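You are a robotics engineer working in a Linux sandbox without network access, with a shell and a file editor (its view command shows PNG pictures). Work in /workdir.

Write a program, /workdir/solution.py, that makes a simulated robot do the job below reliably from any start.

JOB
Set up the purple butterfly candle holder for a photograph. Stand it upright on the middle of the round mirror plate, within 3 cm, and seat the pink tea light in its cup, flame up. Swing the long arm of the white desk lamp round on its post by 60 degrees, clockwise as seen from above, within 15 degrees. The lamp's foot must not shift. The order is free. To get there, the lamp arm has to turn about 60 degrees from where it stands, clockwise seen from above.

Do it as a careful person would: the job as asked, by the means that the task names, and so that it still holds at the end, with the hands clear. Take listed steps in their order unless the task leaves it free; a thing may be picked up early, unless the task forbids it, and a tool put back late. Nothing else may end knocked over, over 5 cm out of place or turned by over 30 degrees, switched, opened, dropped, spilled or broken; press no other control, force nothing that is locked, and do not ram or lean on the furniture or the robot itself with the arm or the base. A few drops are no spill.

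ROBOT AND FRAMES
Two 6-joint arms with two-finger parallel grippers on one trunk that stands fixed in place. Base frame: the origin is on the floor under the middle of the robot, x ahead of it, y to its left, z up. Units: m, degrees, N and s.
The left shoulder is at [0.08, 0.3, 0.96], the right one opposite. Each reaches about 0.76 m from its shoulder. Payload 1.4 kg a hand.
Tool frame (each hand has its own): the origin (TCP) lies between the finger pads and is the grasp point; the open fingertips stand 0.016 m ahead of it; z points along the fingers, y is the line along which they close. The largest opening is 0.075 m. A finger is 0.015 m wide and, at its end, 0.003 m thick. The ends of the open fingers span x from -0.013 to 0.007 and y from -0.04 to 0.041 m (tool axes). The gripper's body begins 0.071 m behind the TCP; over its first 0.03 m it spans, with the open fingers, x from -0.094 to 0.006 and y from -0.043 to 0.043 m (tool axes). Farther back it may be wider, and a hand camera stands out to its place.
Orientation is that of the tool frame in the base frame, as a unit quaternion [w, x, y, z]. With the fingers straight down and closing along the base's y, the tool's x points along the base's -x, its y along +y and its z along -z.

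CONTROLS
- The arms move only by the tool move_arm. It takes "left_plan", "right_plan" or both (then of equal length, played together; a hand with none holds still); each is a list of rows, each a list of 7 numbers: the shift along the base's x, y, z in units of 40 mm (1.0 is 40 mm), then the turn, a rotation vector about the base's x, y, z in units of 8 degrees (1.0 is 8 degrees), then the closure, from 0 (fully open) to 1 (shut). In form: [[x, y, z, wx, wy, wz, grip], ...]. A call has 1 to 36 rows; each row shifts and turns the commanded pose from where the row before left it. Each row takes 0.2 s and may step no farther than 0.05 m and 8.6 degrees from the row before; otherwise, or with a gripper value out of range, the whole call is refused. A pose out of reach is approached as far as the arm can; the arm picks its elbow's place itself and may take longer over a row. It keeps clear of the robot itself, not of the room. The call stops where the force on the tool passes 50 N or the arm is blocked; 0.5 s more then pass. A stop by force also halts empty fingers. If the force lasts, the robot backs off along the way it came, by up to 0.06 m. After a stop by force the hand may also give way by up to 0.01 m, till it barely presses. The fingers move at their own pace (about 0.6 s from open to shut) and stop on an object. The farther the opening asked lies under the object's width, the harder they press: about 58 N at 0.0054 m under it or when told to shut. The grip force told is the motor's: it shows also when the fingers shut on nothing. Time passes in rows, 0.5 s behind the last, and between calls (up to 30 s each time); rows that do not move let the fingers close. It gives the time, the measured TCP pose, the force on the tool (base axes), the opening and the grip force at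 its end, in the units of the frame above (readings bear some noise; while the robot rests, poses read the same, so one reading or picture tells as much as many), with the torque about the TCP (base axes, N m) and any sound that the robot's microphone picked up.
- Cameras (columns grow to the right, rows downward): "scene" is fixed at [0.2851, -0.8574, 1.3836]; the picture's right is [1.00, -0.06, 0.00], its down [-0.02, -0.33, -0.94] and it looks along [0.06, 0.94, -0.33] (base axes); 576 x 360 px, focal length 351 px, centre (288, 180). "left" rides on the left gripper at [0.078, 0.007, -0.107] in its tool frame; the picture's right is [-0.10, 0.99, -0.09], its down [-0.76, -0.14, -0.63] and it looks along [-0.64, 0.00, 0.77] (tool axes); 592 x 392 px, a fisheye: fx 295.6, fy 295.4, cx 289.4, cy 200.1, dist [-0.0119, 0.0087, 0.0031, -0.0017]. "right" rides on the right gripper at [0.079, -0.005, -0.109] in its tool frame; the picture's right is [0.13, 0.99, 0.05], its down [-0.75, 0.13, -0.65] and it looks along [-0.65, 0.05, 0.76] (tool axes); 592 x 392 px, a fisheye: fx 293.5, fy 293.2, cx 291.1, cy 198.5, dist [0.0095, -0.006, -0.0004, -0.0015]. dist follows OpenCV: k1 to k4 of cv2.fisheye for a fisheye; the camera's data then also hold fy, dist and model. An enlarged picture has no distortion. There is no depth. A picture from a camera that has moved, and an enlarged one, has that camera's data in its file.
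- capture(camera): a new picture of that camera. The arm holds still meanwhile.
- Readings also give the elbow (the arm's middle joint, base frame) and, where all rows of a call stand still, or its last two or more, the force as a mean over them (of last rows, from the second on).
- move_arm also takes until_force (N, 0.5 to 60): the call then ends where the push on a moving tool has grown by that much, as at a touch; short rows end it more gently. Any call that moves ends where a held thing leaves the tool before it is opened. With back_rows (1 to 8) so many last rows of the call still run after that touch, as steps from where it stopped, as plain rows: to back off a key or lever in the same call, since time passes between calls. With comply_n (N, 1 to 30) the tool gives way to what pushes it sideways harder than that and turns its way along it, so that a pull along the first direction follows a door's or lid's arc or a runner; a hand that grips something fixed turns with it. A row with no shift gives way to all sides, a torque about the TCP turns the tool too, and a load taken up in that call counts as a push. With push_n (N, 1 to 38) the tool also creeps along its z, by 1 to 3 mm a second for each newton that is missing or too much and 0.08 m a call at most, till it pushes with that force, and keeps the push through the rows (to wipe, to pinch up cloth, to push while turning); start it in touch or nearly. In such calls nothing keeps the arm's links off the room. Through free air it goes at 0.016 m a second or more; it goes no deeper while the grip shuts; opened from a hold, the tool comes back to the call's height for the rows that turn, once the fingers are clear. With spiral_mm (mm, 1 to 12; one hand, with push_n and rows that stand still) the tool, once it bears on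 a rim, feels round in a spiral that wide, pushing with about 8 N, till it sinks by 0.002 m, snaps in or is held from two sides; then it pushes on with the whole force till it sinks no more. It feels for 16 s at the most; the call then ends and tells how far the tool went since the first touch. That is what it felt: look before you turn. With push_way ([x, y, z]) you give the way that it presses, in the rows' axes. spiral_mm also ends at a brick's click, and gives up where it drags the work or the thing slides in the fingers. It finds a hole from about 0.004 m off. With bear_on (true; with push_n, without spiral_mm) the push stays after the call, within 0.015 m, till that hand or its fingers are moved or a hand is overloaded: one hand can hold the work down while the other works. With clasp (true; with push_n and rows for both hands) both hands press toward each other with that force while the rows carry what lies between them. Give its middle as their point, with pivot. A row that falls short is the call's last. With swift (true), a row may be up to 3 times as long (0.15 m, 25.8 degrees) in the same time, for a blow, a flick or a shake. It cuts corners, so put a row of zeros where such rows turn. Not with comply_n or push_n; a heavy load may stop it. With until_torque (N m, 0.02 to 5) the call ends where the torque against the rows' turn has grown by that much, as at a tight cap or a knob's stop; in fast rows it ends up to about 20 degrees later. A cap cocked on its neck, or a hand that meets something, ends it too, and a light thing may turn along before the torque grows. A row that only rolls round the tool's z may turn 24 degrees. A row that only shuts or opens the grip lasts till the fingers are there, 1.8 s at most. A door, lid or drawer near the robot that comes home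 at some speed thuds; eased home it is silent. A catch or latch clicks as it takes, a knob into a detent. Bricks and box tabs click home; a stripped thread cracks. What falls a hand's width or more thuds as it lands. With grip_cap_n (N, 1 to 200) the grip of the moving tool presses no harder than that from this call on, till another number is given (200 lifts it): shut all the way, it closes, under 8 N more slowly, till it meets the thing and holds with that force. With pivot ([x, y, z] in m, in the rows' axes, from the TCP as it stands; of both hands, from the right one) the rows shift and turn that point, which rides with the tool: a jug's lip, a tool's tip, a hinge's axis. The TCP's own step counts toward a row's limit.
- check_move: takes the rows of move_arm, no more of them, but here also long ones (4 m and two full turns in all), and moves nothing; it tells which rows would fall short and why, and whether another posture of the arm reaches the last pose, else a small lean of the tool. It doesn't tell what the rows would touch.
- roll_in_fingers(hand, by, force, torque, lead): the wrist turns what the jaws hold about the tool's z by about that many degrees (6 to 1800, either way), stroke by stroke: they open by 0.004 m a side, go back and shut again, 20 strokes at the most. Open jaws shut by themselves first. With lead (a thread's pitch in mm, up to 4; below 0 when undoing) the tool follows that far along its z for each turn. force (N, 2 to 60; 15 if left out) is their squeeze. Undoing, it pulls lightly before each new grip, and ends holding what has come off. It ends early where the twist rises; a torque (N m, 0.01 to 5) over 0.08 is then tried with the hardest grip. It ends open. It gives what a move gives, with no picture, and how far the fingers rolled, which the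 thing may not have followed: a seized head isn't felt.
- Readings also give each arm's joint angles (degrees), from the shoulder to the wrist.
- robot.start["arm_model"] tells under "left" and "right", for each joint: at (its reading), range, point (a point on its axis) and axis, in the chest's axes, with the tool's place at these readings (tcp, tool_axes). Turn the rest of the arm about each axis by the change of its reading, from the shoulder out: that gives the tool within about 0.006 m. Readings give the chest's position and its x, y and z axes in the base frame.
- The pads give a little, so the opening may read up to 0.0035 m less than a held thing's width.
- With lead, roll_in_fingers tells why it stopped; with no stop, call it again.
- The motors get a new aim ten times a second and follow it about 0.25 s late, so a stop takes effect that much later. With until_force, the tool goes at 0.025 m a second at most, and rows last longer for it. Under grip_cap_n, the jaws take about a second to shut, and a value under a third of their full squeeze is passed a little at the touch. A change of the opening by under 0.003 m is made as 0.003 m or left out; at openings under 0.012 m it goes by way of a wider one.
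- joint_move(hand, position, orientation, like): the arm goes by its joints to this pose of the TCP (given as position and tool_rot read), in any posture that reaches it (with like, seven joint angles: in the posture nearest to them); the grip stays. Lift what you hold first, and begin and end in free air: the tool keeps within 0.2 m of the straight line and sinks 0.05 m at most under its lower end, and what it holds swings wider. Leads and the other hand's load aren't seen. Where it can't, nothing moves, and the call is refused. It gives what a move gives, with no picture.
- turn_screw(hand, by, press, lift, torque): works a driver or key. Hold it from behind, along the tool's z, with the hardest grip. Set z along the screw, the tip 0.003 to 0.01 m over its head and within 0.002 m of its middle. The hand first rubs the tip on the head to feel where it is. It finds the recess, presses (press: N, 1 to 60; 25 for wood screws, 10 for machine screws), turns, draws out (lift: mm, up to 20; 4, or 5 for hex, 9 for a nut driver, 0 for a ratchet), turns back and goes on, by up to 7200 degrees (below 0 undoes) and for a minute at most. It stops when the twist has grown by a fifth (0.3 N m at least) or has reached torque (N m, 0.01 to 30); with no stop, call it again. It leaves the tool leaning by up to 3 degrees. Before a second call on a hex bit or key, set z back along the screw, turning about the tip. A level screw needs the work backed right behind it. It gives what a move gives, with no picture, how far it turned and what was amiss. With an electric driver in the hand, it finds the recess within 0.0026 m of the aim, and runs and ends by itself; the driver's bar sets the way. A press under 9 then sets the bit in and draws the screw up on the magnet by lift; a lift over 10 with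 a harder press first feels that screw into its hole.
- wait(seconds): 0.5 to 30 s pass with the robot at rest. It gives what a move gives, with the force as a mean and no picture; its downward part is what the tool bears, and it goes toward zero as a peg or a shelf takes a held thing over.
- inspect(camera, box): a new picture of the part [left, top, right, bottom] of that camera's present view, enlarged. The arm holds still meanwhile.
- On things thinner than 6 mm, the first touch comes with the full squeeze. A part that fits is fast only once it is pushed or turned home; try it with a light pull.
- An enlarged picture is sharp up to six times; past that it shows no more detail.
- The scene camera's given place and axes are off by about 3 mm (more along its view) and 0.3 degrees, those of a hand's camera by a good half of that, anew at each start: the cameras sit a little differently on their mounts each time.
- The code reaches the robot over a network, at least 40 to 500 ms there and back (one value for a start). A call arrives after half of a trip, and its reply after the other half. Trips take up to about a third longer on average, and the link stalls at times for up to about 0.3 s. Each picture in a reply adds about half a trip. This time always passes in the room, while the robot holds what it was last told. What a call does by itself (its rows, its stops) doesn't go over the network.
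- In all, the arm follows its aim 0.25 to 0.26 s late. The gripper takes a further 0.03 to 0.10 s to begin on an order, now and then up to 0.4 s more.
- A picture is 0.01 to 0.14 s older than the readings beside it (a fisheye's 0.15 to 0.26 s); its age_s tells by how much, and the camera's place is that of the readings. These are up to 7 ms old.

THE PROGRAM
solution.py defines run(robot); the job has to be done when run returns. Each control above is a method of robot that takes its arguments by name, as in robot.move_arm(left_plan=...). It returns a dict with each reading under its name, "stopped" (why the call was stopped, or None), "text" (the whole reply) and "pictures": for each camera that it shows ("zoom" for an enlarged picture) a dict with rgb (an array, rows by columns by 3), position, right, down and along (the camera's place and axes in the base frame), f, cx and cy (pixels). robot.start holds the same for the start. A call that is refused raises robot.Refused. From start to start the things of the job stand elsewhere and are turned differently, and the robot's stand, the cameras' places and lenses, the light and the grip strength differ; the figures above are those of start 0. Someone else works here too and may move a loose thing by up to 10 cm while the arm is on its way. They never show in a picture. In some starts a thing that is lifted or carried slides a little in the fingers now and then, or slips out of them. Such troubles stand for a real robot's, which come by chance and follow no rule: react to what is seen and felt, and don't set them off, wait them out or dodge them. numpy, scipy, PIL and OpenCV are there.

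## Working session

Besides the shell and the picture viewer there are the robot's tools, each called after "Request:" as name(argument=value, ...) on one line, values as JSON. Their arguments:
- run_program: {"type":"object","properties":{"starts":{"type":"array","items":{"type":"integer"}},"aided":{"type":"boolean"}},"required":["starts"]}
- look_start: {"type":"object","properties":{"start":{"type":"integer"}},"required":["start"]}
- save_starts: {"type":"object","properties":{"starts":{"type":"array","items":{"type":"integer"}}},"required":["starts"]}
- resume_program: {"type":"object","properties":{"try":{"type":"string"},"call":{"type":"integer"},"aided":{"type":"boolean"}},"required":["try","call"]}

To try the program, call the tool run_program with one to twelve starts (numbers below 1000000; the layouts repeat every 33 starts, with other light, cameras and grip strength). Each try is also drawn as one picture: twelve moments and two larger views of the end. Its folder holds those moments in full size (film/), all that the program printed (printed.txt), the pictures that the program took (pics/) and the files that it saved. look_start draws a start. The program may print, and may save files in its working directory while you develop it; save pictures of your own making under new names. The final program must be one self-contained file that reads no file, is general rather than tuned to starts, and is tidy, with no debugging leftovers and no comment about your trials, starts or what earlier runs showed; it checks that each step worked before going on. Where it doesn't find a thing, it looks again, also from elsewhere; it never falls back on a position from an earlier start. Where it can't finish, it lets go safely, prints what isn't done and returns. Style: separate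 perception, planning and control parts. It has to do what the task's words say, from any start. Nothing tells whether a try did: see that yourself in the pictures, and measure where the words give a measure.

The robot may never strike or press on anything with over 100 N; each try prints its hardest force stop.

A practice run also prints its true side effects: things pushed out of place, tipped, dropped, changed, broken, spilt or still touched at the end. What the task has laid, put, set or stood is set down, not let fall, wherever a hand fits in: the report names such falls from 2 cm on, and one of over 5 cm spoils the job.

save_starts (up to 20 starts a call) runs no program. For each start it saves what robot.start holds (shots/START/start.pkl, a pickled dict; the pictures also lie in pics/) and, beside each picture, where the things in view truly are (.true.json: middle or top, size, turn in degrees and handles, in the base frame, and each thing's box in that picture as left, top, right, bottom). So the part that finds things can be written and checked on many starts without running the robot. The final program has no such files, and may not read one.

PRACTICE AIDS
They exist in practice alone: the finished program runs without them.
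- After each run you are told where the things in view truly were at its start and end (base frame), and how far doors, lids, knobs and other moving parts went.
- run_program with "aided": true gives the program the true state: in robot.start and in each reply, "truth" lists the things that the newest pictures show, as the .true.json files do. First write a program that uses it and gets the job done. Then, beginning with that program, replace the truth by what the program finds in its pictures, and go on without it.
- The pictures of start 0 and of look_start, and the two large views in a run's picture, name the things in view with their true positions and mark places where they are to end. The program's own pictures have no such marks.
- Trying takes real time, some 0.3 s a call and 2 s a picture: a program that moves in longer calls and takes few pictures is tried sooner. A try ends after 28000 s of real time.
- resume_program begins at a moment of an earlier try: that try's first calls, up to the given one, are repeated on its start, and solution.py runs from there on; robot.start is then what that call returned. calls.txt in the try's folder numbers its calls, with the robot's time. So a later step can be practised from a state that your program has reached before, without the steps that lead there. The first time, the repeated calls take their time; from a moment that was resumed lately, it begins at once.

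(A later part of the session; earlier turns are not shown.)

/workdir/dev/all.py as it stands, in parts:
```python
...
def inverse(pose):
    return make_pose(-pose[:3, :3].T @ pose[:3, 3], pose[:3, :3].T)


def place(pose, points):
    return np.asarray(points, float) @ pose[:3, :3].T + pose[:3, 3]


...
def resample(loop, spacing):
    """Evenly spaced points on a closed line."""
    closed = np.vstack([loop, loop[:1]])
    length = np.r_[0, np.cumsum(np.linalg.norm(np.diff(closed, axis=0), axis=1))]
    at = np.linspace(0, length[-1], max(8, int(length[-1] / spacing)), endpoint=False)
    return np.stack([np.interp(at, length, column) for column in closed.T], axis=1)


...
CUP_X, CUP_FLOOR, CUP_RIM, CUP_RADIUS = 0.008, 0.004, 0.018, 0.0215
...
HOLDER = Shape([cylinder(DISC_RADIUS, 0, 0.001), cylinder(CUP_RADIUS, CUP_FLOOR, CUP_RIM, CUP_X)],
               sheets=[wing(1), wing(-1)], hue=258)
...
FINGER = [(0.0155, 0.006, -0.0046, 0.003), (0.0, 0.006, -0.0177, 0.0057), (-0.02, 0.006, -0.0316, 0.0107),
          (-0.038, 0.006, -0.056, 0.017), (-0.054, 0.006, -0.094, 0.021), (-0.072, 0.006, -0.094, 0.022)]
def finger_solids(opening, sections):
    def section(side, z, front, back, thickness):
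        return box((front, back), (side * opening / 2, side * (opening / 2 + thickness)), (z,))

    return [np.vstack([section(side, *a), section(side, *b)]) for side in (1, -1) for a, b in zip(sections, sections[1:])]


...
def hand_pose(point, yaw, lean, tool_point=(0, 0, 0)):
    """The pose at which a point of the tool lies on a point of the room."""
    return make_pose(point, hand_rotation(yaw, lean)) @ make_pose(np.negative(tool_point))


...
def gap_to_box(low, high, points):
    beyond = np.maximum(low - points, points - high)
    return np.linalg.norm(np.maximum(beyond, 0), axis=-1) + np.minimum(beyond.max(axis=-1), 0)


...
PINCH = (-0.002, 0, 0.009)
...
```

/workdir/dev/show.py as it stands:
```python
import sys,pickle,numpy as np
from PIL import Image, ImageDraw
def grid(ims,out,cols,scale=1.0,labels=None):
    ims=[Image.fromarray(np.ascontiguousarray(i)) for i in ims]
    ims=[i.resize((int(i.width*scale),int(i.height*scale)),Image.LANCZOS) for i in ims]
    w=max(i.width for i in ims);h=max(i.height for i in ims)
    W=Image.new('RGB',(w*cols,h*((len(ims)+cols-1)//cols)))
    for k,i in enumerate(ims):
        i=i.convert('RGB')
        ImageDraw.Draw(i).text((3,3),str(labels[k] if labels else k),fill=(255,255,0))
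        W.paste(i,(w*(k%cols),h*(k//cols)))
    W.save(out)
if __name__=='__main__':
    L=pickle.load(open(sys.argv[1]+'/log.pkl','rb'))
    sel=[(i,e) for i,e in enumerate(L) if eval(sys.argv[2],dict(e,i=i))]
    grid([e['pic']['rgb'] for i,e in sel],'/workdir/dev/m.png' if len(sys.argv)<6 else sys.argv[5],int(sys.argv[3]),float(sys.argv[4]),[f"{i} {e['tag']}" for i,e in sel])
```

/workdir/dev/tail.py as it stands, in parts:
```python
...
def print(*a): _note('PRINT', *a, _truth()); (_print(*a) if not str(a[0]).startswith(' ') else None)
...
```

View /workdir/runs/019_start30/film.png

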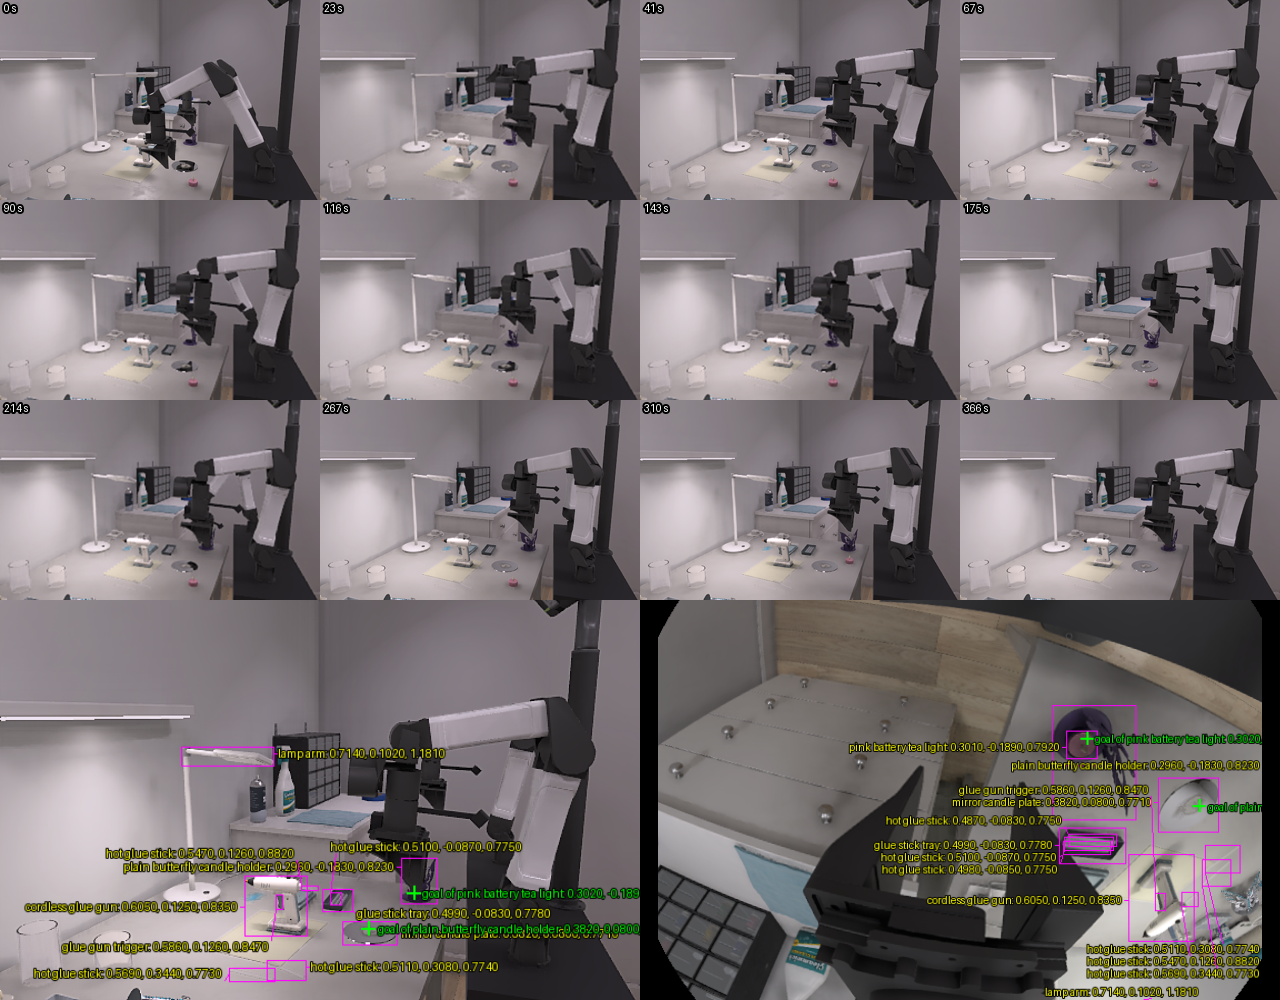

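```bash
cd /workdir && cat src/20_shapes.py src/50_kin.py; grep -h "plan_holder" runs/01[6789]_*/trace.txt | awk '{print $3,$4,$5}' | sort | uniq -c; for r in runs/01[789]_*; do echo $r $(grep -h "plan_holder" $r/trace.txt | tail -1 | cut -c1-80) "|" $(grep -h "plan_light" $r/trace.txt | tail -1 | cut -c1-140); done
```

```text
# ======================================================================================
# Shapes of the things. Each has its origin in the middle of its underside and z up.
# ======================================================================================


@dataclass
class Shape:
    """Convex solids (point sets) and flat sheets (an outline, then its holes)."""
    solids: list
    sheets: list = ()
    hue: float = None       # of its colour, if it has one
    spacing: float = 0.002  # between the points at which its outline is measured
    details: list = ()      # shapes whose outlines show within this one's
    turns: bool = True      # whether its turn about z has to be found

    @property
    def points(self):
        return np.vstack([*self.solids, *(sheet[0] for sheet in self.sheets)])


DISC_RADIUS = 0.0425
CUP_X, CUP_FLOOR, CUP_RIM, CUP_RADIUS = 0.008, 0.004, 0.018, 0.0215
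WING_ROOT, WING_SWEEP = -0.031, 24.0
WING_MM = (
    [(0, 3), (0, 61), (3, 60), (4.5, 55.5), (8, 62), (14, 70), (20, 78), (30, 89), (40, 97), (50, 102),
     (60, 106), (66, 107.5), (69, 107), (67, 103), (64, 100), (62, 93), (61.5, 80), (60, 68), (57, 58),
     (51, 49), (43, 45), (36, 41), (39, 36), (40, 29), (39, 22), (38, 19), (43, 16), (45, 10), (42, 4.5),
     (37, 3), (33, 5), (30, 10), (24, 8), (16, 4.5), (9, 7), (5, 3)],
    [(10, 57), (20, 70), (28, 78.5), (34, 81.5), (39, 81), (42, 74), (40, 67), (36.5, 64), (36, 57),
     (34, 52), (28, 48.5), (22, 47.5), (13, 50), (22, 50.5), (28, 53), (30.5, 57), (30.5, 64), (31.5, 69),
     (30, 73), (27, 73), (20, 67)],
    [(8, 36.5), (10, 32), (14, 29), (20, 31), (22, 35), (19, 39), (14, 42.5), (20, 41.5), (25, 37),
     (27, 31), (26, 25), (21, 22.5), (18, 18.5), (13, 19), (10, 24)])


def wing(side):
    span = heading(side * (90 - WING_SWEEP))
    return [[WING_ROOT, 0, 0] + np.array(loop) / 1000 @ np.array([span, UP]) for loop in WING_MM]


# The holder's x points from the butterfly to the cup.
HOLDER = Shape([cylinder(DISC_RADIUS, 0, 0.001), cylinder(CUP_RADIUS, CUP_FLOOR, CUP_RIM, CUP_X)],
               sheets=[wing(1), wing(-1)], hue=258)

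LIGHT_RADIUS, LIGHT_HEIGHT, FLAME_TIP = 0.0189, 0.017, 0.0374
FLAME_RINGS = ((0.002, 0.0195), (0.0042, 0.0243), (0.0028, 0.031), (0.0006, FLAME_TIP))
FLAME = Shape([np.vstack([ring(radius, z, count=16) for radius, z in FLAME_RINGS])], spacing=0.001, turns=False)


def light_shape(hidden_below):
    body = [ring(LIGHT_RADIUS - 0.0005, hidden_below), cylinder(LIGHT_RADIUS, hidden_below + 0.0005, LIGHT_HEIGHT)]
    return Shape([np.vstack(body)], hue=335, spacing=0.001, turns=False,
                 details=[Shape([ring(LIGHT_RADIUS, LIGHT_HEIGHT)]), FLAME])


LIGHT = light_shape(0.0)
SEATED_LIGHT = light_shape(CUP_RIM - CUP_FLOOR)

MIRROR_RADIUS, MIRROR_HEIGHT = 0.0627, 0.003
MIRROR = Shape([cylinder(MIRROR_RADIUS, 0, MIRROR_HEIGHT)], spacing=0.003, turns=False)

# The lamp's x points along its arm. The head is a rounded slab, rolled about the arm, with a panel under it.
FOOT_RADIUS, FOOT_HEIGHT, POST_RADIUS, ARM_HEIGHT = 0.0795, 0.015, 0.008, 0.412
HEAD_START, HEAD_END, HEAD_HALF_WIDTH = 0.174, 0.354, 0.025
ARM_FRAME = make_pose(ARM_HEIGHT * UP, turn([-24, 0, 0]))
HEAD = place(ARM_FRAME, rounded_box((HEAD_START, HEAD_END), (-HEAD_HALF_WIDTH, HEAD_HALF_WIDTH), (-0.006, 0.006), 0.004))
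PANEL = place(ARM_FRAME, box((HEAD_START + 0.009, HEAD_END - 0.009), (-0.019, 0.019), (-0.0075,)))
LAMP_ARM = Shape([place(ARM_FRAME, cylinder(0.006, 0, HEAD_START)[:, ::-1]), HEAD], spacing=0.004)
LAMP = Shape([np.vstack([cylinder(FOOT_RADIUS, 0, FOOT_HEIGHT - 0.004), ring(FOOT_RADIUS - 0.004, FOOT_HEIGHT)]),
              cylinder(POST_RADIUS, FOOT_HEIGHT, ARM_HEIGHT), cylinder(0.011, ARM_HEIGHT - 0.011, ARM_HEIGHT + 0.011),
              *LAMP_ARM.solids], spacing=0.004)
LAMP_FROM_BELOW = replace(LAMP, details=[Shape([PANEL], spacing=0.004)])
AROUND_LAMP_ARM = box((0, HEAD_END + 0.02), (-0.05, 0.05), (ARM_HEIGHT - 0.05, ARM_HEIGHT + 0.03))

# The glue gun's x points to its nozzle. MAT is the pose of the mat under it, in its frame.
GUN_FOOT_HALF_SIZE, MAT_HALF_SIZE = (0.045, 0.023), (0.095, 0.12)
MAT = make_pose([0.02, 0.037, 0], yaw=-8)

OPEN, HAND_CAMERA = 0.075, (0.078, 0, -0.108)
# Sections through a finger, from its tip back: z, front x, back x and thickness, in the tool frame.
FINGER = [(0.0155, 0.006, -0.0046, 0.003), (0.0, 0.006, -0.0177, 0.0057), (-0.02, 0.006, -0.0316, 0.0107),
          (-0.038, 0.006, -0.056, 0.017), (-0.054, 0.006, -0.094, 0.021), (-0.072, 0.006, -0.094, 0.022)]


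def finger_solids(opening, sections):
    def section(side, z, front, back, thickness):
        return box((front, back), (side * opening / 2, side * (opening / 2 + thickness)), (z,))

    return [np.vstack([section(side, *a), section(side, *b)]) for side in (1, -1) for a, b in zip(sections, sections[1:])]


def fingertips_shape(opening):
    return Shape(finger_solids(opening, FINGER[:3]), spacing=0.001, turns=False)


def hand_shape(opening):
    return Shape(finger_solids(opening, FINGER) + [box((0.006, -0.094), (-0.043, 0.043), (-0.071, -0.101))], spacing=0.006)


# ======================================================================================
# Planning
# ======================================================================================

REAL_JOINTS = [0, 1, 3, 4, 5, 6]
FINGERS_DOWN = np.diag([-1.0, 1.0, -1.0])


def hand_rotation(yaw, lean):
    """Fingers down with the camera behind them, seen along `yaw`; `lean` tips the wrist ahead, away from the camera."""
    return turn([0, 0, yaw]) @ turn([0, lean, 0]) @ FINGERS_DOWN


class Kinematics:
    """Closed-form inverse kinematics: an upright axis, three parallel ones, and two that cross in the wrist."""

    def __init__(self, model, chest):
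        points = place(chest, np.array(model["point"])[REAL_JOINTS])
        axes = np.array(model["axis"])[REAL_JOINTS] @ chest[:3, :3].T
        tool = chest @ make_pose(model["tcp"], np.array(model["tool_axes"]).T)
        wrist = points[4] + axes[4] * ((points[5] - points[4]) @ axes[4])
        self.base = np.r_[points[0, :2], points[1, 2]]
        chain = [self.base, points[1], points[2], points[3], wrist]
        self.lengths = np.linalg.norm(np.diff(chain, axis=0), axis=1)
        self.wrist = place(inverse(tool), wrist)
        self.limits = np.array(model["range"])[REAL_JOINTS].T
        side, along = unit(np.cross(UP, wrist - self.base)), tool[:3, 2]
        self.signs = np.sign([axes[0] @ UP, *(-axes[1:4] @ side), np.cross(axes[4], along) @ side, axes[5] @ along])
        self.zero = np.zeros(6)
        self.zero = np.array(model["at"])[REAL_JOINTS] - self.solve([tool])[0][0]

    def solve(self, poses):
        """For each pose: the joint angles, the joints' places, and how far inside the joint limits it lies."""
        poses = np.asarray(poses)
        offset, upper, fore, link = self.lengths
        along = poses[:, :3, 2]
        wrist = poses[:, :3, 3] + poses[:, :3, :3] @ self.wrist
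        out = unit((wrist - self.base) * [1, 1, 0])
        side = np.cross(UP, out)
        sideways = (along * side).sum(axis=1)
        ahead = unit(along - sideways[:, None] * side)
        shoulder, knuckle = self.base + offset * out, wrist - link * ahead

        def elevation(v):
            return np.arctan2(v[:, 2], (v * out).sum(axis=1))

        span = np.linalg.norm(knuckle - shoulder, axis=1)
        raised = elevation(knuckle - shoulder) + np.arccos(
            np.clip((upper ** 2 + span ** 2 - fore ** 2) / (2 * upper * span), -1, 1))
        elbow = shoulder + upper * (np.cos(raised)[:, None] * out + np.sin(raised)[:, None] * UP)
        forearm, hinge = elevation(knuckle - elbow), np.cross(side, ahead)
        roll = np.arctan2(-(hinge * poses[:, :3, 1]).sum(axis=1), (hinge * poses[:, :3, 0]).sum(axis=1))
        angles = np.c_[np.arctan2(out[:, 1], out[:, 0]), raised, forearm - raised, elevation(ahead) - forearm,
                       np.arcsin(np.clip(sideways, -1, 1)), roll]
        angles = self.zero + self.signs * np.degrees(angles)
        slack = np.minimum(angles - self.limits[0], self.limits[1] - angles).min(axis=1)
        slack = np.minimum(slack, 400 * (upper + fore - span))
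        return angles, np.stack([shoulder, elbow, knuckle, wrist], axis=1), slack

    def joint_axes(self, pose):
        """A point on each joint's axis, and its direction."""
        shoulder, elbow, knuckle, wrist = self.solve([pose])[1][0]
        side = unit(np.cross(UP, wrist - self.base))
        return (np.array([self.base, shoulder, elbow, knuckle, wrist, wrist]),
                np.array([UP, side, side, side, unit(np.cross(side, wrist - knuckle)), pose[:3, 2]]))


      5 None  
     17 left lean 12
      3 left lean 5
      3 right lean -2
     10 right lean -8
     25 right lean 12
      9 right lean 5
runs/017_start0 126 plan_holder left lean 12 yaws -13 30 hover 0 cost 1.9 goal [302.1 89 |
runs/017_start6 124 plan_holder right lean 12 yaws 6 0 hover 0 cost 2.6 goal [333.8 26.1 | 165 plan_light left lean 12 yaws -90 9 hover 0 cost 1.6 goal [339.9 16.5 758.6] yaw -1.4 tilt 0.0
runs/017_start9 83 plan_holder right lean 12 yaws -9 15 hover 0 cost 2.0 goal [288.6 -29 | 127 plan_light left lean 12 yaws 0 15 hover 0 cost 0.8 goal [285.1 -25.2 769. ] yaw 14.6 tilt 0.0
runs/018_start0 79 plan_holder left lean 12 yaws 4 30 hover 0 cost 1.8 goal [294.9 91.6 | 117 plan_light left lean 12 yaws 0 31 hover 0 cost 0.6 goal [305.4 93.7 765.1] yaw 30.5 tilt 0.0
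runs/018_start1 309 plan_holder left lean 12 yaws -12 -15 hover 0 cost 0.9 goal [342. 2 | 198 plan_light left lean -8 yaws 60 -15 hover 0 cost 6.9 goal [336.5 17.1 769. ] yaw -15.1 tilt 0.0
runs/018_start2 403 plan_holder left lean 12 yaws 65 -15 hover 0 cost 0.9 goal [388.1 127 | 201 plan_light left lean 12 yaws 60 60 hover 0 cost 1.2 goal [392.5 133. 766. ] yaw 59.6 tilt 0.0
runs/018_start3 50 plan_holder left lean 12 yaws 40 -5 hover -12 cost 2.8 goal [288.7 30 | 176 plan_light left lean -2 yaws -15 122 hover 0 cost 5.1 goal [284.3 310.3 764.1] yaw 102.3 tilt 0.0
runs/018_start4 82 plan_holder right lean 5 yaws 10 0 hover 0 cost 3.9 goal [366.2 20.9 | 142 plan_light left lean 5 yaws 45 20 hover 0 cost 2.4 goal [379.5 14.7 774.9] yaw 0.5 tilt 0.0
runs/018_start5 80 plan_holder right lean 12 yaws 11 0 hover 0 cost 2.1 goal [312.8 46. | 114 plan_light left lean 12 yaws 30 0 hover 0 cost 1.0 goal [322.7 47.5 772. ] yaw 0.0 tilt 0.0
runs/018_start7 403 plan_holder right lean 12 yaws 67 0 hover 0 cost 0.9 goal [329.2 -3. | 340 plan_light left lean 12 yaws 45 55 hover 0 cost 1.1 goal [285.3 21.3 764.1] yaw 64.6 tilt 0.0
runs/018_start8 82 plan_holder right lean 12 yaws 3 15 hover 0 cost 2.2 goal [250.2 -26. | 114 plan_light left lean 12 yaws 60 15 hover 0 cost 1.1 goal [260.6 -23.2 767. ] yaw 14.9 tilt 0.0
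runs/019_start1 180 plan_holder left lean 12 yaws 67 -10 hover 0 cost 1.3 goal [339.1 25 | 122 plan_light left lean -8 yaws 30 45 hover 0 cost 6.7 goal [332. 32.5 775. ] yaw 75.4 tilt 0.0
runs/019_start15 97 plan_holder right lean 12 yaws 5 15 hover 0 cost 2.3 goal [312.2 -41. | 135 plan_light left lean 12 yaws 15 15 hover 0 cost 1.5 goal [319.9 -38.2 768.4] yaw 15.1 tilt 0.0
runs/019_start2 168 plan_holder left lean 12 yaws -14 30 hover 0 cost 2.2 goal [389.2 131 | 215 plan_light left lean 12 yaws 0 41 hover 0 cost 1.4 goal [392.5 134.6 770.8] yaw 30.8 tilt 0.0
runs/019_start21 94 plan_holder right lean 12 yaws -14 15 hover 0 cost 3.1 goal [324.4 -1 | 145 plan_light left lean -2 yaws 0 5 hover 0 cost 3.3 goal [323.4 -12.4 769.9] yaw 14.9 tilt 0.0
runs/019_start27 97 plan_holder right lean 12 yaws -13 0 hover 0 cost 2.5 goal [267.5 18 | 137 plan_light left lean 12 yaws 45 -1 hover 0 cost 1.7 goal [271.9 12.8 761.4] yaw -1.3 tilt 0.0
runs/019_start29 104 plan_holder right lean -2 yaws -19 105 hover 0 cost 6.8 goal [360.9 | 149 plan_light left lean 12 yaws 0 75 hover 0 cost 3.0 goal [363.5 72.6 770.3] yaw 104.7 tilt 0.0
runs/019_start3 58 plan_holder left lean 5 yaws 30 90 hover -12 cost 3.3 goal [287.3 303 | 107 plan_light left lean 5 yaws 0 100 hover 0 cost 1.9 goal [282.6 310.2 769.6] yaw 90.4 tilt 0.0
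runs/019_start30 237 plan_holder right lean -8 yaws -41 90 hover 0 cost 9.6 goal [377.6 8 | 308 plan_light right lean 12 yaws 0 -45 hover 0 cost 0.8 goal [ 299.7 -185.9 774.6] yaw -44.7 tilt 0.0
runs/019_start32 88 plan_holder right lean 12 yaws -7 30 hover 0 cost 6.7 goal [322.1 -5 | 128 plan_light left lean 12 yaws -135 20 hover 0 cost 5.1 goal [328.6 -7.4 763. ] yaw 30.0 tilt 0.0
runs/019_start7 91 plan_holder right lean 5 yaws 3 60 hover 0 cost 2.6 goal [340.5 2.5 | 142 plan_light left lean 12 yaws 0 61 hover 0 cost 0.9 goal [338. 3.6 769.3] yaw 60.7 tilt 0.0
```

```bash
cd /workdir && python dev/tr.py 019_start30 172 300 | grep -v "plan_light\|find_glue\|_lamp" | cut -c1-200
```

```text
 172 #83 r survey>travel 11 [257.2 -165.5 1002.9] w56
 172 #84 pic 26 l survey>view TRUE H [ 395 -203  823] y-43.0 t0
 172 find_holder 26 0.4s [392.9 -202.7 769.8] yaw -43.9 tilt 0.9 sup 0.91 len 0.62
 172 find_light 26 0.1s [315.7 246.1 764.8] yaw -0.0 tilt 3.6 sup 0.75 len 0.19
 172 find_mirror 26 0.6s [375.9 82.8 772.6] yaw -0.0 tilt 0.6 sup 1.00 len 0.35
 172 find_holder 27 0.3s [391.6 -200.9 769.1] yaw -43.1 tilt 0.3 sup 0.84 len 0.42
 172 find_light 27 0.1s [318.5 260.5 758.9] yaw 0.0 tilt 0.6 sup 0.65 len 0.17
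 172 find_mirror 27 1.1s [376.7 79.7 772.8] yaw 0.0 tilt 0.8 sup 0.82 len 0.33
 172 plan_holder right lean -8 yaws -43 75 hover 0 cost 8.4 goal [378. 82. 772.3] yaw 75.0 tilt 0.0
 183 #88 l hover>park>travel 12 [252.2 338.8 999.6] w75
 187 #89 r hover>travel 17 [368.7 44.3 919.6] w56
 187 find_mirror 30 0.9s [377.3 86.5 770.6] yaw -0.0 tilt 0.6 sup 0.87 len 0.35
 187 plan_holder right lean -8 yaws -43 90 hover 0 cost 9.7 goal [377.6 86.2 773.4] yaw 90.0 tilt 0.0
 195 #91 r approach>hover>travel 20 [386.9 -190.1 915.] w56
 195 #92 pic 31 r approach>locate>view TRUE H [ 323 -196  823] y-40.0 t0
 195 find_holder 31 0.4s [319.4 -196.2 769.7] yaw -39.3 tilt 0.5 sup 0.77 len 0.42
 195 track_holder 32 0.1s [319.7 -196. 770.2] yaw -39.6 tilt 0.4 sup 0.79 len 0.43
 195 plan_holder right lean -8 yaws -40 90 hover 0 cost 9.7 goal [377.6 86.2 773.4] yaw 90.0 tilt 0.0
 202 #94 r approach>hover>travel 11 [316.7 -190.5 922.] w56
 202 find_holder 33 0.3s [319. -194.6 770.3] yaw -40.1 tilt 0.4 sup 0.91 len 0.51
 202 track_holder 34 0.1s [319.2 -194.4 770.5] yaw -40.0 tilt 0.3 sup 0.92 len 0.53
 205 #97 r holding>set_opening 3 [316.7 -190.5 922.] w63
 207 #98 r holding 9 [328.7 -194. 818.9] w63
 207 #99 pic 35 r holding>locate TRUE H [ 320 -192  823] y-39.0 t0
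 207 track_holder 35 0.1s [317.1 -190.4 769.5] yaw -38.8 tilt 0.1 sup 0.85 len 0.50
 209 #100 r holding 6 [327.5 -193.6 815.3] F[-2.5, -3.1, 19.5] w63
 211 #101 r holding>trim>nudge 5 [324.5 -195.2 812.5] F[2.7, -1.4, 43.8] w62
 212 #102 r holding>trim>nudge 5 [317.8 -199.7 815.1] w63 stopped in row 2 (right hand): the force on the tool passed its limit at 57 N (the readings are from after the stop); the commanded pose is no
 212 #103 r holding>holds 1 [325.9 -196.8 815.5] w63 stops so far: 1, the hardest at 57 N
 214 #104 r holding>set_opening 3 [326.5 -196.3 814.3] w58 stops so far: 1, the hardest at 57 N
 217 #105 r holding 11 [312.3 -188. 936.2] w58 stops so far: 1, the hardest at 57 N
 217 PRINT Setback: the right arm stopped: stopped in row 2 (right hand): the force on the tool passed its limit at 57 N (the readings are from after the stop); the commanded pose is now the measured 
 220 #106 l survey>travel 12 [258.4 165.9 998.5] w75 stops so far: 1, the hardest at 57 N
 222 #107 r survey>travel 11 [255.6 -167.3 1000.9] w58 stops so far: 1, the hardest at 57 N
 222 #108 pic 36 l survey>view TRUE H [ 309 -192  823] y-41.0 t0
 222 find_holder 36 0.4s [305.4 -190.7 768.5] yaw -41.5 tilt 0.6 sup 0.88 len 0.54
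 222 find_light 36 0.1s [315.3 247. 762.2] yaw 0.0 tilt 2.2 sup 0.79 len 0.21
 222 find_mirror 36 0.7s [374.8 83.9 773.5] yaw 0.0 tilt 0.5 sup 0.98 len 0.35
 222 find_holder 37 0.4s [304.3 -189.6 769.6] yaw -40.8 tilt 0.4 sup 0.80 len 0.39
 222 find_light 37 0.1s [314.1 253.9 764.3] yaw 0.0 tilt 1.4 sup 0.59 len 0.15
 222 find_mirror 37 0.8s [375. 79.3 773.2] yaw -0.0 tilt 1.3 sup 0.80 len 0.32
 222 plan_holder right lean -8 yaws -41 75 hover 0 cost 8.2 goal [377.1 82.5 772.3] yaw 75.0 tilt 0.0
 233 #112 l hover>park>travel 12 [251.5 337.6 999.] w75 stops so far: 1, the hardest at 57 N
 237 #113 r hover>travel 18 [367.9 44.5 919.9] w58 stops so far: 1, the hardest at 57 N
 237 find_mirror 40 0.6s [377.5 86.2 770.3] yaw 0.0 tilt 0.8 sup 0.89 len 0.35
 237 plan_holder right lean -8 yaws -41 90 hover 0 cost 9.6 goal [377.6 86.1 773.1] yaw 90.0 tilt 0.0
 246 #115 r approach>hover>travel 20 [300.9 -179. 914.8] w58 stops so far: 1, the hardest at 57 N
 246 find_holder 41 0.3s [304.9 -191. 770.5] yaw -41.6 tilt 0.3 sup 0.90 len 0.53
 246 track_holder 42 0.1s [305.1 -190.8 770.7] yaw -41.8 tilt 0.4 sup 0.94 len 0.55
 248 #118 r holding>set_opening 3 [300.1 -179. 914.7] w63 stops so far: 1, the hardest at 57 N
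 250 #119 r holding 8 [315.9 -190.7 820.5] w63 stops so far: 1, the hardest at 57 N
 250 track_holder 43 0.1s [303.9 -187.5 769.4] yaw -40.3 tilt 0.2 sup 0.83 len 0.50
 252 #121 r holding 6 [304. -195.7 810.1] F[-1.6, -2.6, 20.2] w63 stops so far: 1, the hardest at 57 N
 254 #122 r holding>trim>nudge 5 [309.5 -191. 789.1] w63 stopped in row 5 (right hand): the force on the tool passed its limit at 162 N (the readings are from after the stop); the commanded pose is no
 254 #123 r holding>holds 1 [309.5 -191.2 789.] w63 stops so far: 2, the hardest at 162 N
 256 #124 r holding>set_opening 3 [309.7 -190.9 789.1] w58 stops so far: 2, the hardest at 162 N
 258 #125 r holding 11 [297.8 -185.2 913.5] w58 stops so far: 2, the hardest at 162 N
 258 PRINT Setback: the right arm stopped: stopped in row 5 (right hand): the force on the tool passed its limit at 162 N (the readings are from after the stop); the commanded pose is now the measured
 261 #126 l survey>travel 12 [257.4 165.1 999.] w75 stops so far: 2, the hardest at 162 N
 264 #127 r survey>travel 11 [253.4 -166.5 999.3] w58 stops so far: 2, the hardest at 162 N
 264 #128 pic 44 l survey>view TRUE H [ 297 -183  823] y-45.0 t0
 264 find_holder 44 0.4s [293. -181. 769.4] yaw -45.4 tilt 0.5 sup 0.88 len 0.55
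 264 find_light 44 0.1s [311. 245.2 771.] yaw -0.0 tilt 0.6 sup 0.71 len 0.19
 264 find_mirror 44 0.5s [375.4 83.2 772.4] yaw -0.0 tilt 0.7 sup 1.00 len 0.35
 264 find_holder 45 0.3s [293.1 -180.5 769.4] yaw -44.7 tilt 0.4 sup 0.70 len 0.37
 264 find_light 45 0.1s [310.6 242.1 772.9] yaw -0.0 tilt 2.4 sup 0.57 len 0.15
 264 find_mirror 45 0.6s [375.3 79.7 772.8] yaw 0.0 tilt 1.1 sup 0.81 len 0.32
 264 plan_handover left lean 12 yaws 0 0 hover 0 cost 3.3 goal [260. 0. 769.5] yaw -0.0 tilt 0.0
 272 #132 r approach>hover>park>travel 12 [244.2 -339.3 1003.6] w58 stops so far: 2, the hardest at 162 N
 274 #133 l approach>hover>travel 11 [306.8 239.8 924.6] w75 stops so far: 2, the hardest at 162 N
 274 find_light 48 0.1s [310.4 247.2 763.6] yaw 0.0 tilt 0.8 sup 0.59 len 0.15
 274 track_light 49 0.1s [307.8 247.3 771.8] yaw -0.0 tilt 0.9 sup 0.89 len 0.23
 277 #136 l holding>set_opening 3 [306.7 239.8 924.1] w57 stops so far: 2, the hardest at 162 N
 279 #137 l holding 9 [315.9 244.9 815.6] w57 stops so far: 2, the hardest at 162 N
 279 track_light 50 0.2s [304.2 244.7 771.2] yaw 0.1 tilt 1.4 sup 0.90 len 0.23
 281 #139 l holding 6 [317.6 241.8 797.9] w57 stops so far: 2, the hardest at 162 N
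 282 #140 l holding>trim>nudge 3 [314.4 242.1 791.9] w57 stops so far: 2, the hardest at 162 N
 284 #141 l holding>set_opening 3 [313.9 241.9 791.3] w36 stops so far: 2, the hardest at 162 N
 285 #142 l holding>holds 1 [314. 242.3 791.3] w36 stops so far: 2, the hardest at 162 N
 287 #143 l holding>settle 4 [308.6 242.5 822.4] w36 stops so far: 2, the hardest at 162 N
 288 #144 l holding>settle>trim>nudge 3 [316.5 241.1 830.1] w36 stops so far: 2, the hardest at 162 N
 288 #145 pic 51 l holding>check_hold TRUE L [319 244 827] y-60.0 t1
 288 track_light 51 0.1s [306.6 244.4 810.3] yaw 0.3 tilt 1.8 sup 0.78 len 0.18
 292 #146 l set_down>carry>travel 17 [270.4 -5.9 836.6] w36 stops so far: 2, the hardest at 162 N
 292 #147 pic 52 l set_down>check_hold TRUE L [276   7 826] y-59.0 t4
 292 track_light 52 0.1s [263.6 2.5 812.8] yaw 0.0 tilt 4.0 sup 0.80 len 0.19
 294 #148 l set_down>settle 4 [267.5 -9.4 802.2] w36 stops so far: 2, the hardest at 162 N
 295 #149 l set_down>trim>nudge 3 [270.9 -12.8 798.1] w36 stops so far: 2, the hardest at 162 N
 296 #150 l set_down>trim>nudge 3 [270.1 -12.6 798.1] w36 stops so far: 2, the hardest at 162 N
 297 #151 l set_down>trim>nudge 3 [269.4 -11.8 798.] w36 stops so far: 2, the hardest at 162 N
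 299 #152 l holding>set_opening 3 [264.3 -5.4 789.9] w52 stops so far: 2, the hardest at 162 N
```

```bash
cd /workdir/dev && cat P.py && cat > t30.py <<'E'
from P import *
W=np.vstack([resample(s[0],0.003) for s in HOLDER.sheets])
for name,z,op in (('holder',0.0125,0.063),('light',0.0285,0.052)):
    print(name)
    for lean in (20,12,5,-2,-8):
        row=[]
        for skew in (0,10,20,30):
            pose=hand_pose([CUP_X,0,z],skew,lean,PINCH); L=place(inverse(pose),W)
            g=gap_to_box(np.array([-0.094,-0.043,-0.101]),np.array([0.006,0.043,-0.071]),L).min()
            f=min(gap_to_box(s.min(0),s.max(0),L).min() for s in finger_solids(op,FINGER))
            row.append('%5.1f/%5.1f'%(1000*g,1000*f))
        print(lean,*row)
E
python t30.py; cd ..; python dev/tr.py 019_start2 0 125 | grep -i "lamp\|sweep\|Setback" | cut -c1-200; python dev/tr.py 019_start27 0 100 | grep -i "lamp\|sweep\|Setback" | cut -c1-200
```

```text
import glob,pickle,sys,time,json,os
sys.path.insert(0,'/workdir/dev')
from show import grid
exec(compile(''.join(open(f).read() for f in sorted(glob.glob('/workdir/src/*.py'))),'/workdir/dev/all.py','exec'))
open('/workdir/dev/all.py','w').write(''.join(open(f).read() for f in sorted(glob.glob('/workdir/src/*.py'))))
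from scipy.optimize import least_squares
np.set_printoptions(suppress=True,linewidth=200,precision=3)
def tcp_of(read,h):
    q=read[h+'_tool_rot']; return make_pose(read[h+'_position'],Rotation.from_quat([*q[1:],q[0]]).as_matrix())
def view_of(e,white=None):
    v=View(e['pic'])
    if e['cam']!='scene': v.hide(hand_shape(e['read'][e['cam']+'_width']),tcp_of(e['read'],e['cam']),0.002)
    return v
def draw(view,items,hid=True,gamma=1):
    im=(255*(np.clip(view.colour,0,255)/255)**gamma).astype(np.uint8)
    if hid:
        e=view.hidden.astype(np.uint8); im[(e-cv2.erode(e,np.ones((3,3),np.uint8)))>0]=(255,0,0)
    for sh,pose in items:
        _,px,n=contour(sh,pose,view)
        for u,v in np.round(px).astype(int): im[v,u]=(0,255,0)
    return im
LY=pickle.load(open('/workdir/dev/layouts.pkl','rb'))
def truths(T):
    H=T['plain butterfly candle holder']; z=H['foot_top_z'][0]; l=T['lamp arm']; p=np.array(l['pivot'])
    return dict(holder=make_pose([*H['centre'][:2],z],yaw=H['yaw']+90),light=make_pose([*T['pink battery tea light']['centre'][:2],z]),
      mirror=make_pose([*T['mirror candle plate'].get('centre',T['mirror candle plate'].get('top'))[:2],z]),lamp=make_pose(p-[0,0,.412],yaw=bearing(np.array(l['handles'][0])-p)-1.3)),z
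holder
20  36.3/ 11.7  28.1/  7.4  20.1/  4.9  13.4/ -0.1
12  26.4/ 12.3  19.7/  7.5  13.6/  1.8   7.2/ -2.8
5  18.1/ 11.6  11.5/  3.1   5.6/ -0.7   1.2/ -3.2
-2   8.0/  4.3   2.5/  1.1  -1.3/ -3.0  -1.7/ -3.2
-8   0.3/  0.8  -3.5/ -0.9  -2.9/ -3.6  -1.7/ -4.5
light
20  36.3/ 14.0  28.1/ 10.2  20.0/  7.2  12.6/  4.0
12  26.4/ 14.5  19.2/ 10.5  13.1/  5.9   9.0/  1.2
5  17.9/ 13.5  12.3/  7.7   9.4/  1.4   8.6/ -2.2
-2   9.9/  6.4   8.1/  0.3   8.9/ -3.0   9.0/ -5.1
-8   5.4/  0.2   7.5/ -4.1   9.1/ -5.7  10.1/ -4.7
 12 spot_lamp 4 0.3s [938. -34. 760.8] yaw -132.0 tilt 0.0
 12 measure_lamp 5 1.0s [937.1 -22.2 763.] yaw -125.8 tilt 0.1 sup 0.73 len 1.32
 12 PRINT lamp missing -60.0 0.0 TRUE [73. 496. -17.6] tilt 0
 12 plan_sweep None
 12 PRINT Setback: the lamp's head is out of reach. TRUE [73. 496. -17.6] tilt 0
 25 spot_lamp 8 0.8s [938. -34. 760.1] yaw -132.0 tilt 0.0
 25 measure_lamp 9 0.8s [937.4 -20.1 764.2] yaw -134.4 tilt 0.1 sup 0.72 len 1.31
 25 PRINT lamp missing -51.337639862096125 0.0024629638850904665 TRUE [73. 496. -17.6] tilt 0
 25 plan_sweep Sweep(arm='right', base=array([0.06, -0.3 , 0.96]), lean=-105, skew=10, angle=(-53.360795918349034))
 35 #17 l push_lamp>park>travel 12 [242. 336.7 1001.1] w75
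 37 #18 r push_lamp>set_opening 3 [248.4 -170.9 1002.] w75
 44 #19 r push_lamp>face_lamp>travel 31 [649.9 -322.9 1148.1] w75
 44 track_lamp 10 1.1s None
 44 PRINT Setback: the lamp's head isn't where it was. TRUE [73. 496. -17.6] tilt 0
 56 spot_lamp 13 1.2s [938. -40. 760.] yaw -132.0 tilt 0.0
 56 measure_lamp 14 2.2s [934.2 -66.9 762.3] yaw -153.4 tilt 0.1 sup 0.70 len 1.34
 56 PRINT lamp missing -32.389756100319914 0.04479289633926859 TRUE [73. 496. -17.6] tilt 0
 56 plan_sweep Sweep(arm='right', base=array([0.06, -0.3 , 0.96]), lean=-90, skew=0, angle=(-34.41291215657282))
 67 #27 l push_lamp>park>travel 12 [243. 335.5 999.7] w75
 68 #28 r push_lamp>set_opening 3 [252.3 -172.5 1002.2] w75
 74 #29 r push_lamp>face_lamp>travel 24 [558.1 -251.7 1135.8] w75
 74 track_lamp 15 2.0s [939. -12.5 758.6] yaw -150.9 tilt 1.0 sup 0.93 len 1.22
 78 #31 r push_lamp>settle 6 [609. -204.4 1140.2] w75
 80 #32 r push_lamp>settle 6 [665.5 -171.8 1140.5] w75
 84 #33 r push_lamp 16 [634.8 9.6 1137.7] F[-7.6, -6.0, -3.1] w75
 86 #34 r push_lamp 2 [631.5 7.5 1121.7] w75
 88 #35 r push_lamp 8 [532.9 16.6 1124.1] w75
 96 #36 r push_lamp>park>travel 31 [235.8 -341.2 1009.] w75
 96 spot_lamp 16 0.6s [938. -40. 760.] yaw -153.0 tilt 0.0
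 96 measure_lamp 17 1.9s [937.6 -15.2 766.9] yaw 177.5 tilt 0.1 sup 0.91 len 1.67
 96 PRINT lamp missing -3.27067533811541 0.008025158750475655 TRUE [73. 496. -17.6] tilt 0
 10 spot_lamp 4 0.9s [884. -52. 748.8] yaw -150.0 tilt 0.0
 10 measure_lamp 5 2.7s [870.7 -64.8 747.8] yaw -149.5 tilt 0.1 sup 0.91 len 1.76
 10 PRINT lamp missing -60.0 0.0 TRUE [176. 322. -17.6] tilt 0
 10 plan_sweep Sweep(arm='right', base=array([0.06, -0.3 , 0.96]), lean=-90, skew=0, angle=(-37.213893633751745))
 19 #11 l push_lamp>park>travel 12 [237.9 343.7 1000.6] w75
 20 #12 r push_lamp>set_opening 3 [257.5 -167.9 1004.8] w75
 25 #13 r push_lamp>face_lamp>travel 21 [505.4 -278.2 1134.9] w75
 25 track_lamp 6 1.4s [860.6 -63. 748.6] yaw -148.9 tilt 0.7 sup 0.83 len 1.11
 28 #15 r push_lamp>settle 4 [533.9 -264.3 1136.3] w75
 30 #16 r push_lamp>settle 6 [591.4 -231.6 1137.4] w75
 34 #17 r push_lamp 16 [552.2 -32.7 1137.4] w75
 35 #18 r push_lamp 2 [550.7 -34.8 1130.3] w75
 37 #19 r push_lamp 8 [454.4 -26.5 1129.4] w75
 44 #20 r push_lamp>park>travel 27 [242.1 -339.9 1007.2] w75
 44 spot_lamp 7 0.6s [884. -52. 748.8] yaw 174.0 tilt 0.0
 44 measure_lamp 8 1.4s [872.4 -62.9 746.8] yaw 175.0 tilt 0.1 sup 0.84 len 1.71
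 44 PRINT lamp missing -24.435228279082224 0.0027298179138757765 TRUE [176. 322. -17.6] tilt 0
 44 plan_sweep Sweep(arm='left', base=array([0.06, 0.3 , 0.96]), lean=-90, skew=0, angle=(-26.458384335335133))
 47 #23 l push_lamp>set_opening 3 [237.9 343.6 1000.6] w75
 53 #24 l push_lamp>face_lamp>travel 30 [453.3 -25.5 1114.6] w75
 53 track_lamp 9 3.6s [871.3 -58.5 739.5] yaw 176.3 tilt 1.7 sup 0.97 len 1.28
 57 #26 l push_lamp>settle 5 [498. -39.3 1125.3] w75
 58 #27 l push_lamp>settle>trim>nudge 2 [500.4 -38.6 1125.] w75
 59 #28 l push_lamp>settle>trim>nudge 2 [500.6 -37.3 1120.1] w75
 61 #29 l push_lamp>settle 6 [564.5 -39.4 1118.1] w75
 65 #30 l push_lamp 16 [609.1 95.1 1114.2] w75
 66 #31 l push_lamp 2 [608.2 89.9 1114.6] w75
 68 #32 l push_lamp 8 [521.5 137.6 1118.5] w75
 74 #33 l push_lamp>park>travel 25 [237.3 340.2 1003.9] w75
 74 spot_lamp 10 0.3s [884. -52. 748.8] yaw 84.0 tilt 0.0
 74 measure_lamp 11 1.2s [875.9 -59.7 744.9] yaw 78.1 tilt 0.1 sup 0.75 len 1.51
 74 PRINT lamp missing 72.46072264614511 0.0078466847975888 TRUE [176. 322. -17.6] tilt 0
 74 plan_sweep None
 74 PRINT Setback: the lamp's head is out of reach. TRUE [176. 322. -17.6] tilt 0
 82 spot_lamp 14 0.6s [878. -58. 749.2] yaw 150.0 tilt 0.0
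 82 measure_lamp 15 1.3s [873.8 -61.6 746.1] yaw 149.5 tilt 0.1 sup 0.89 len 1.83
 82 PRINT lamp missing 1.0214786833479934 0.004780652056789403 TRUE [176. 322. -17.6] tilt 0
```

```bash
cd /workdir/dev && cat fits.py && python fits.py 3 1 019_start2:5,9,14,17 019_start27:11,15
```

```text
"""draw the logged fits: python dev/fits.py cols scale run:i,j run:k ..."""
from P import *
SH=dict(holder=HOLDER,light=LIGHT,mirror=MIRROR,lamp=LAMP)
def logview(e,c=None):
    v=View(e['pic']); c=c or (e['calls'][0] if e['calls'] else None)
    if c: v.pose=c['pose']; v.hidden=np.unpackbits(c['hidden'])[:v.hidden.size].reshape(v.hidden.shape)>0
    return v
if __name__=='__main__':
    ims=[];lab=[]
    for a in sys.argv[3:]:
        run,idx=a.split(':'); L=pickle.load(open(f'/workdir/runs/{run}/log.pkl','rb'))
        for i in map(int,idx.split(',')):
            e=L[i]; v=logview(e)
            ims.append(draw(v,[(SH[c['name'].split('_')[-1]],c['result']) for c in e['calls'] if np.shape(c['result'])==(4,4) and c['name'].split('_')[-1] in SH])); lab.append(f'{run} {i}')
    grid(ims,'/workdir/dev/m.png',int(sys.argv[1]),float(sys.argv[2]),lab)
```

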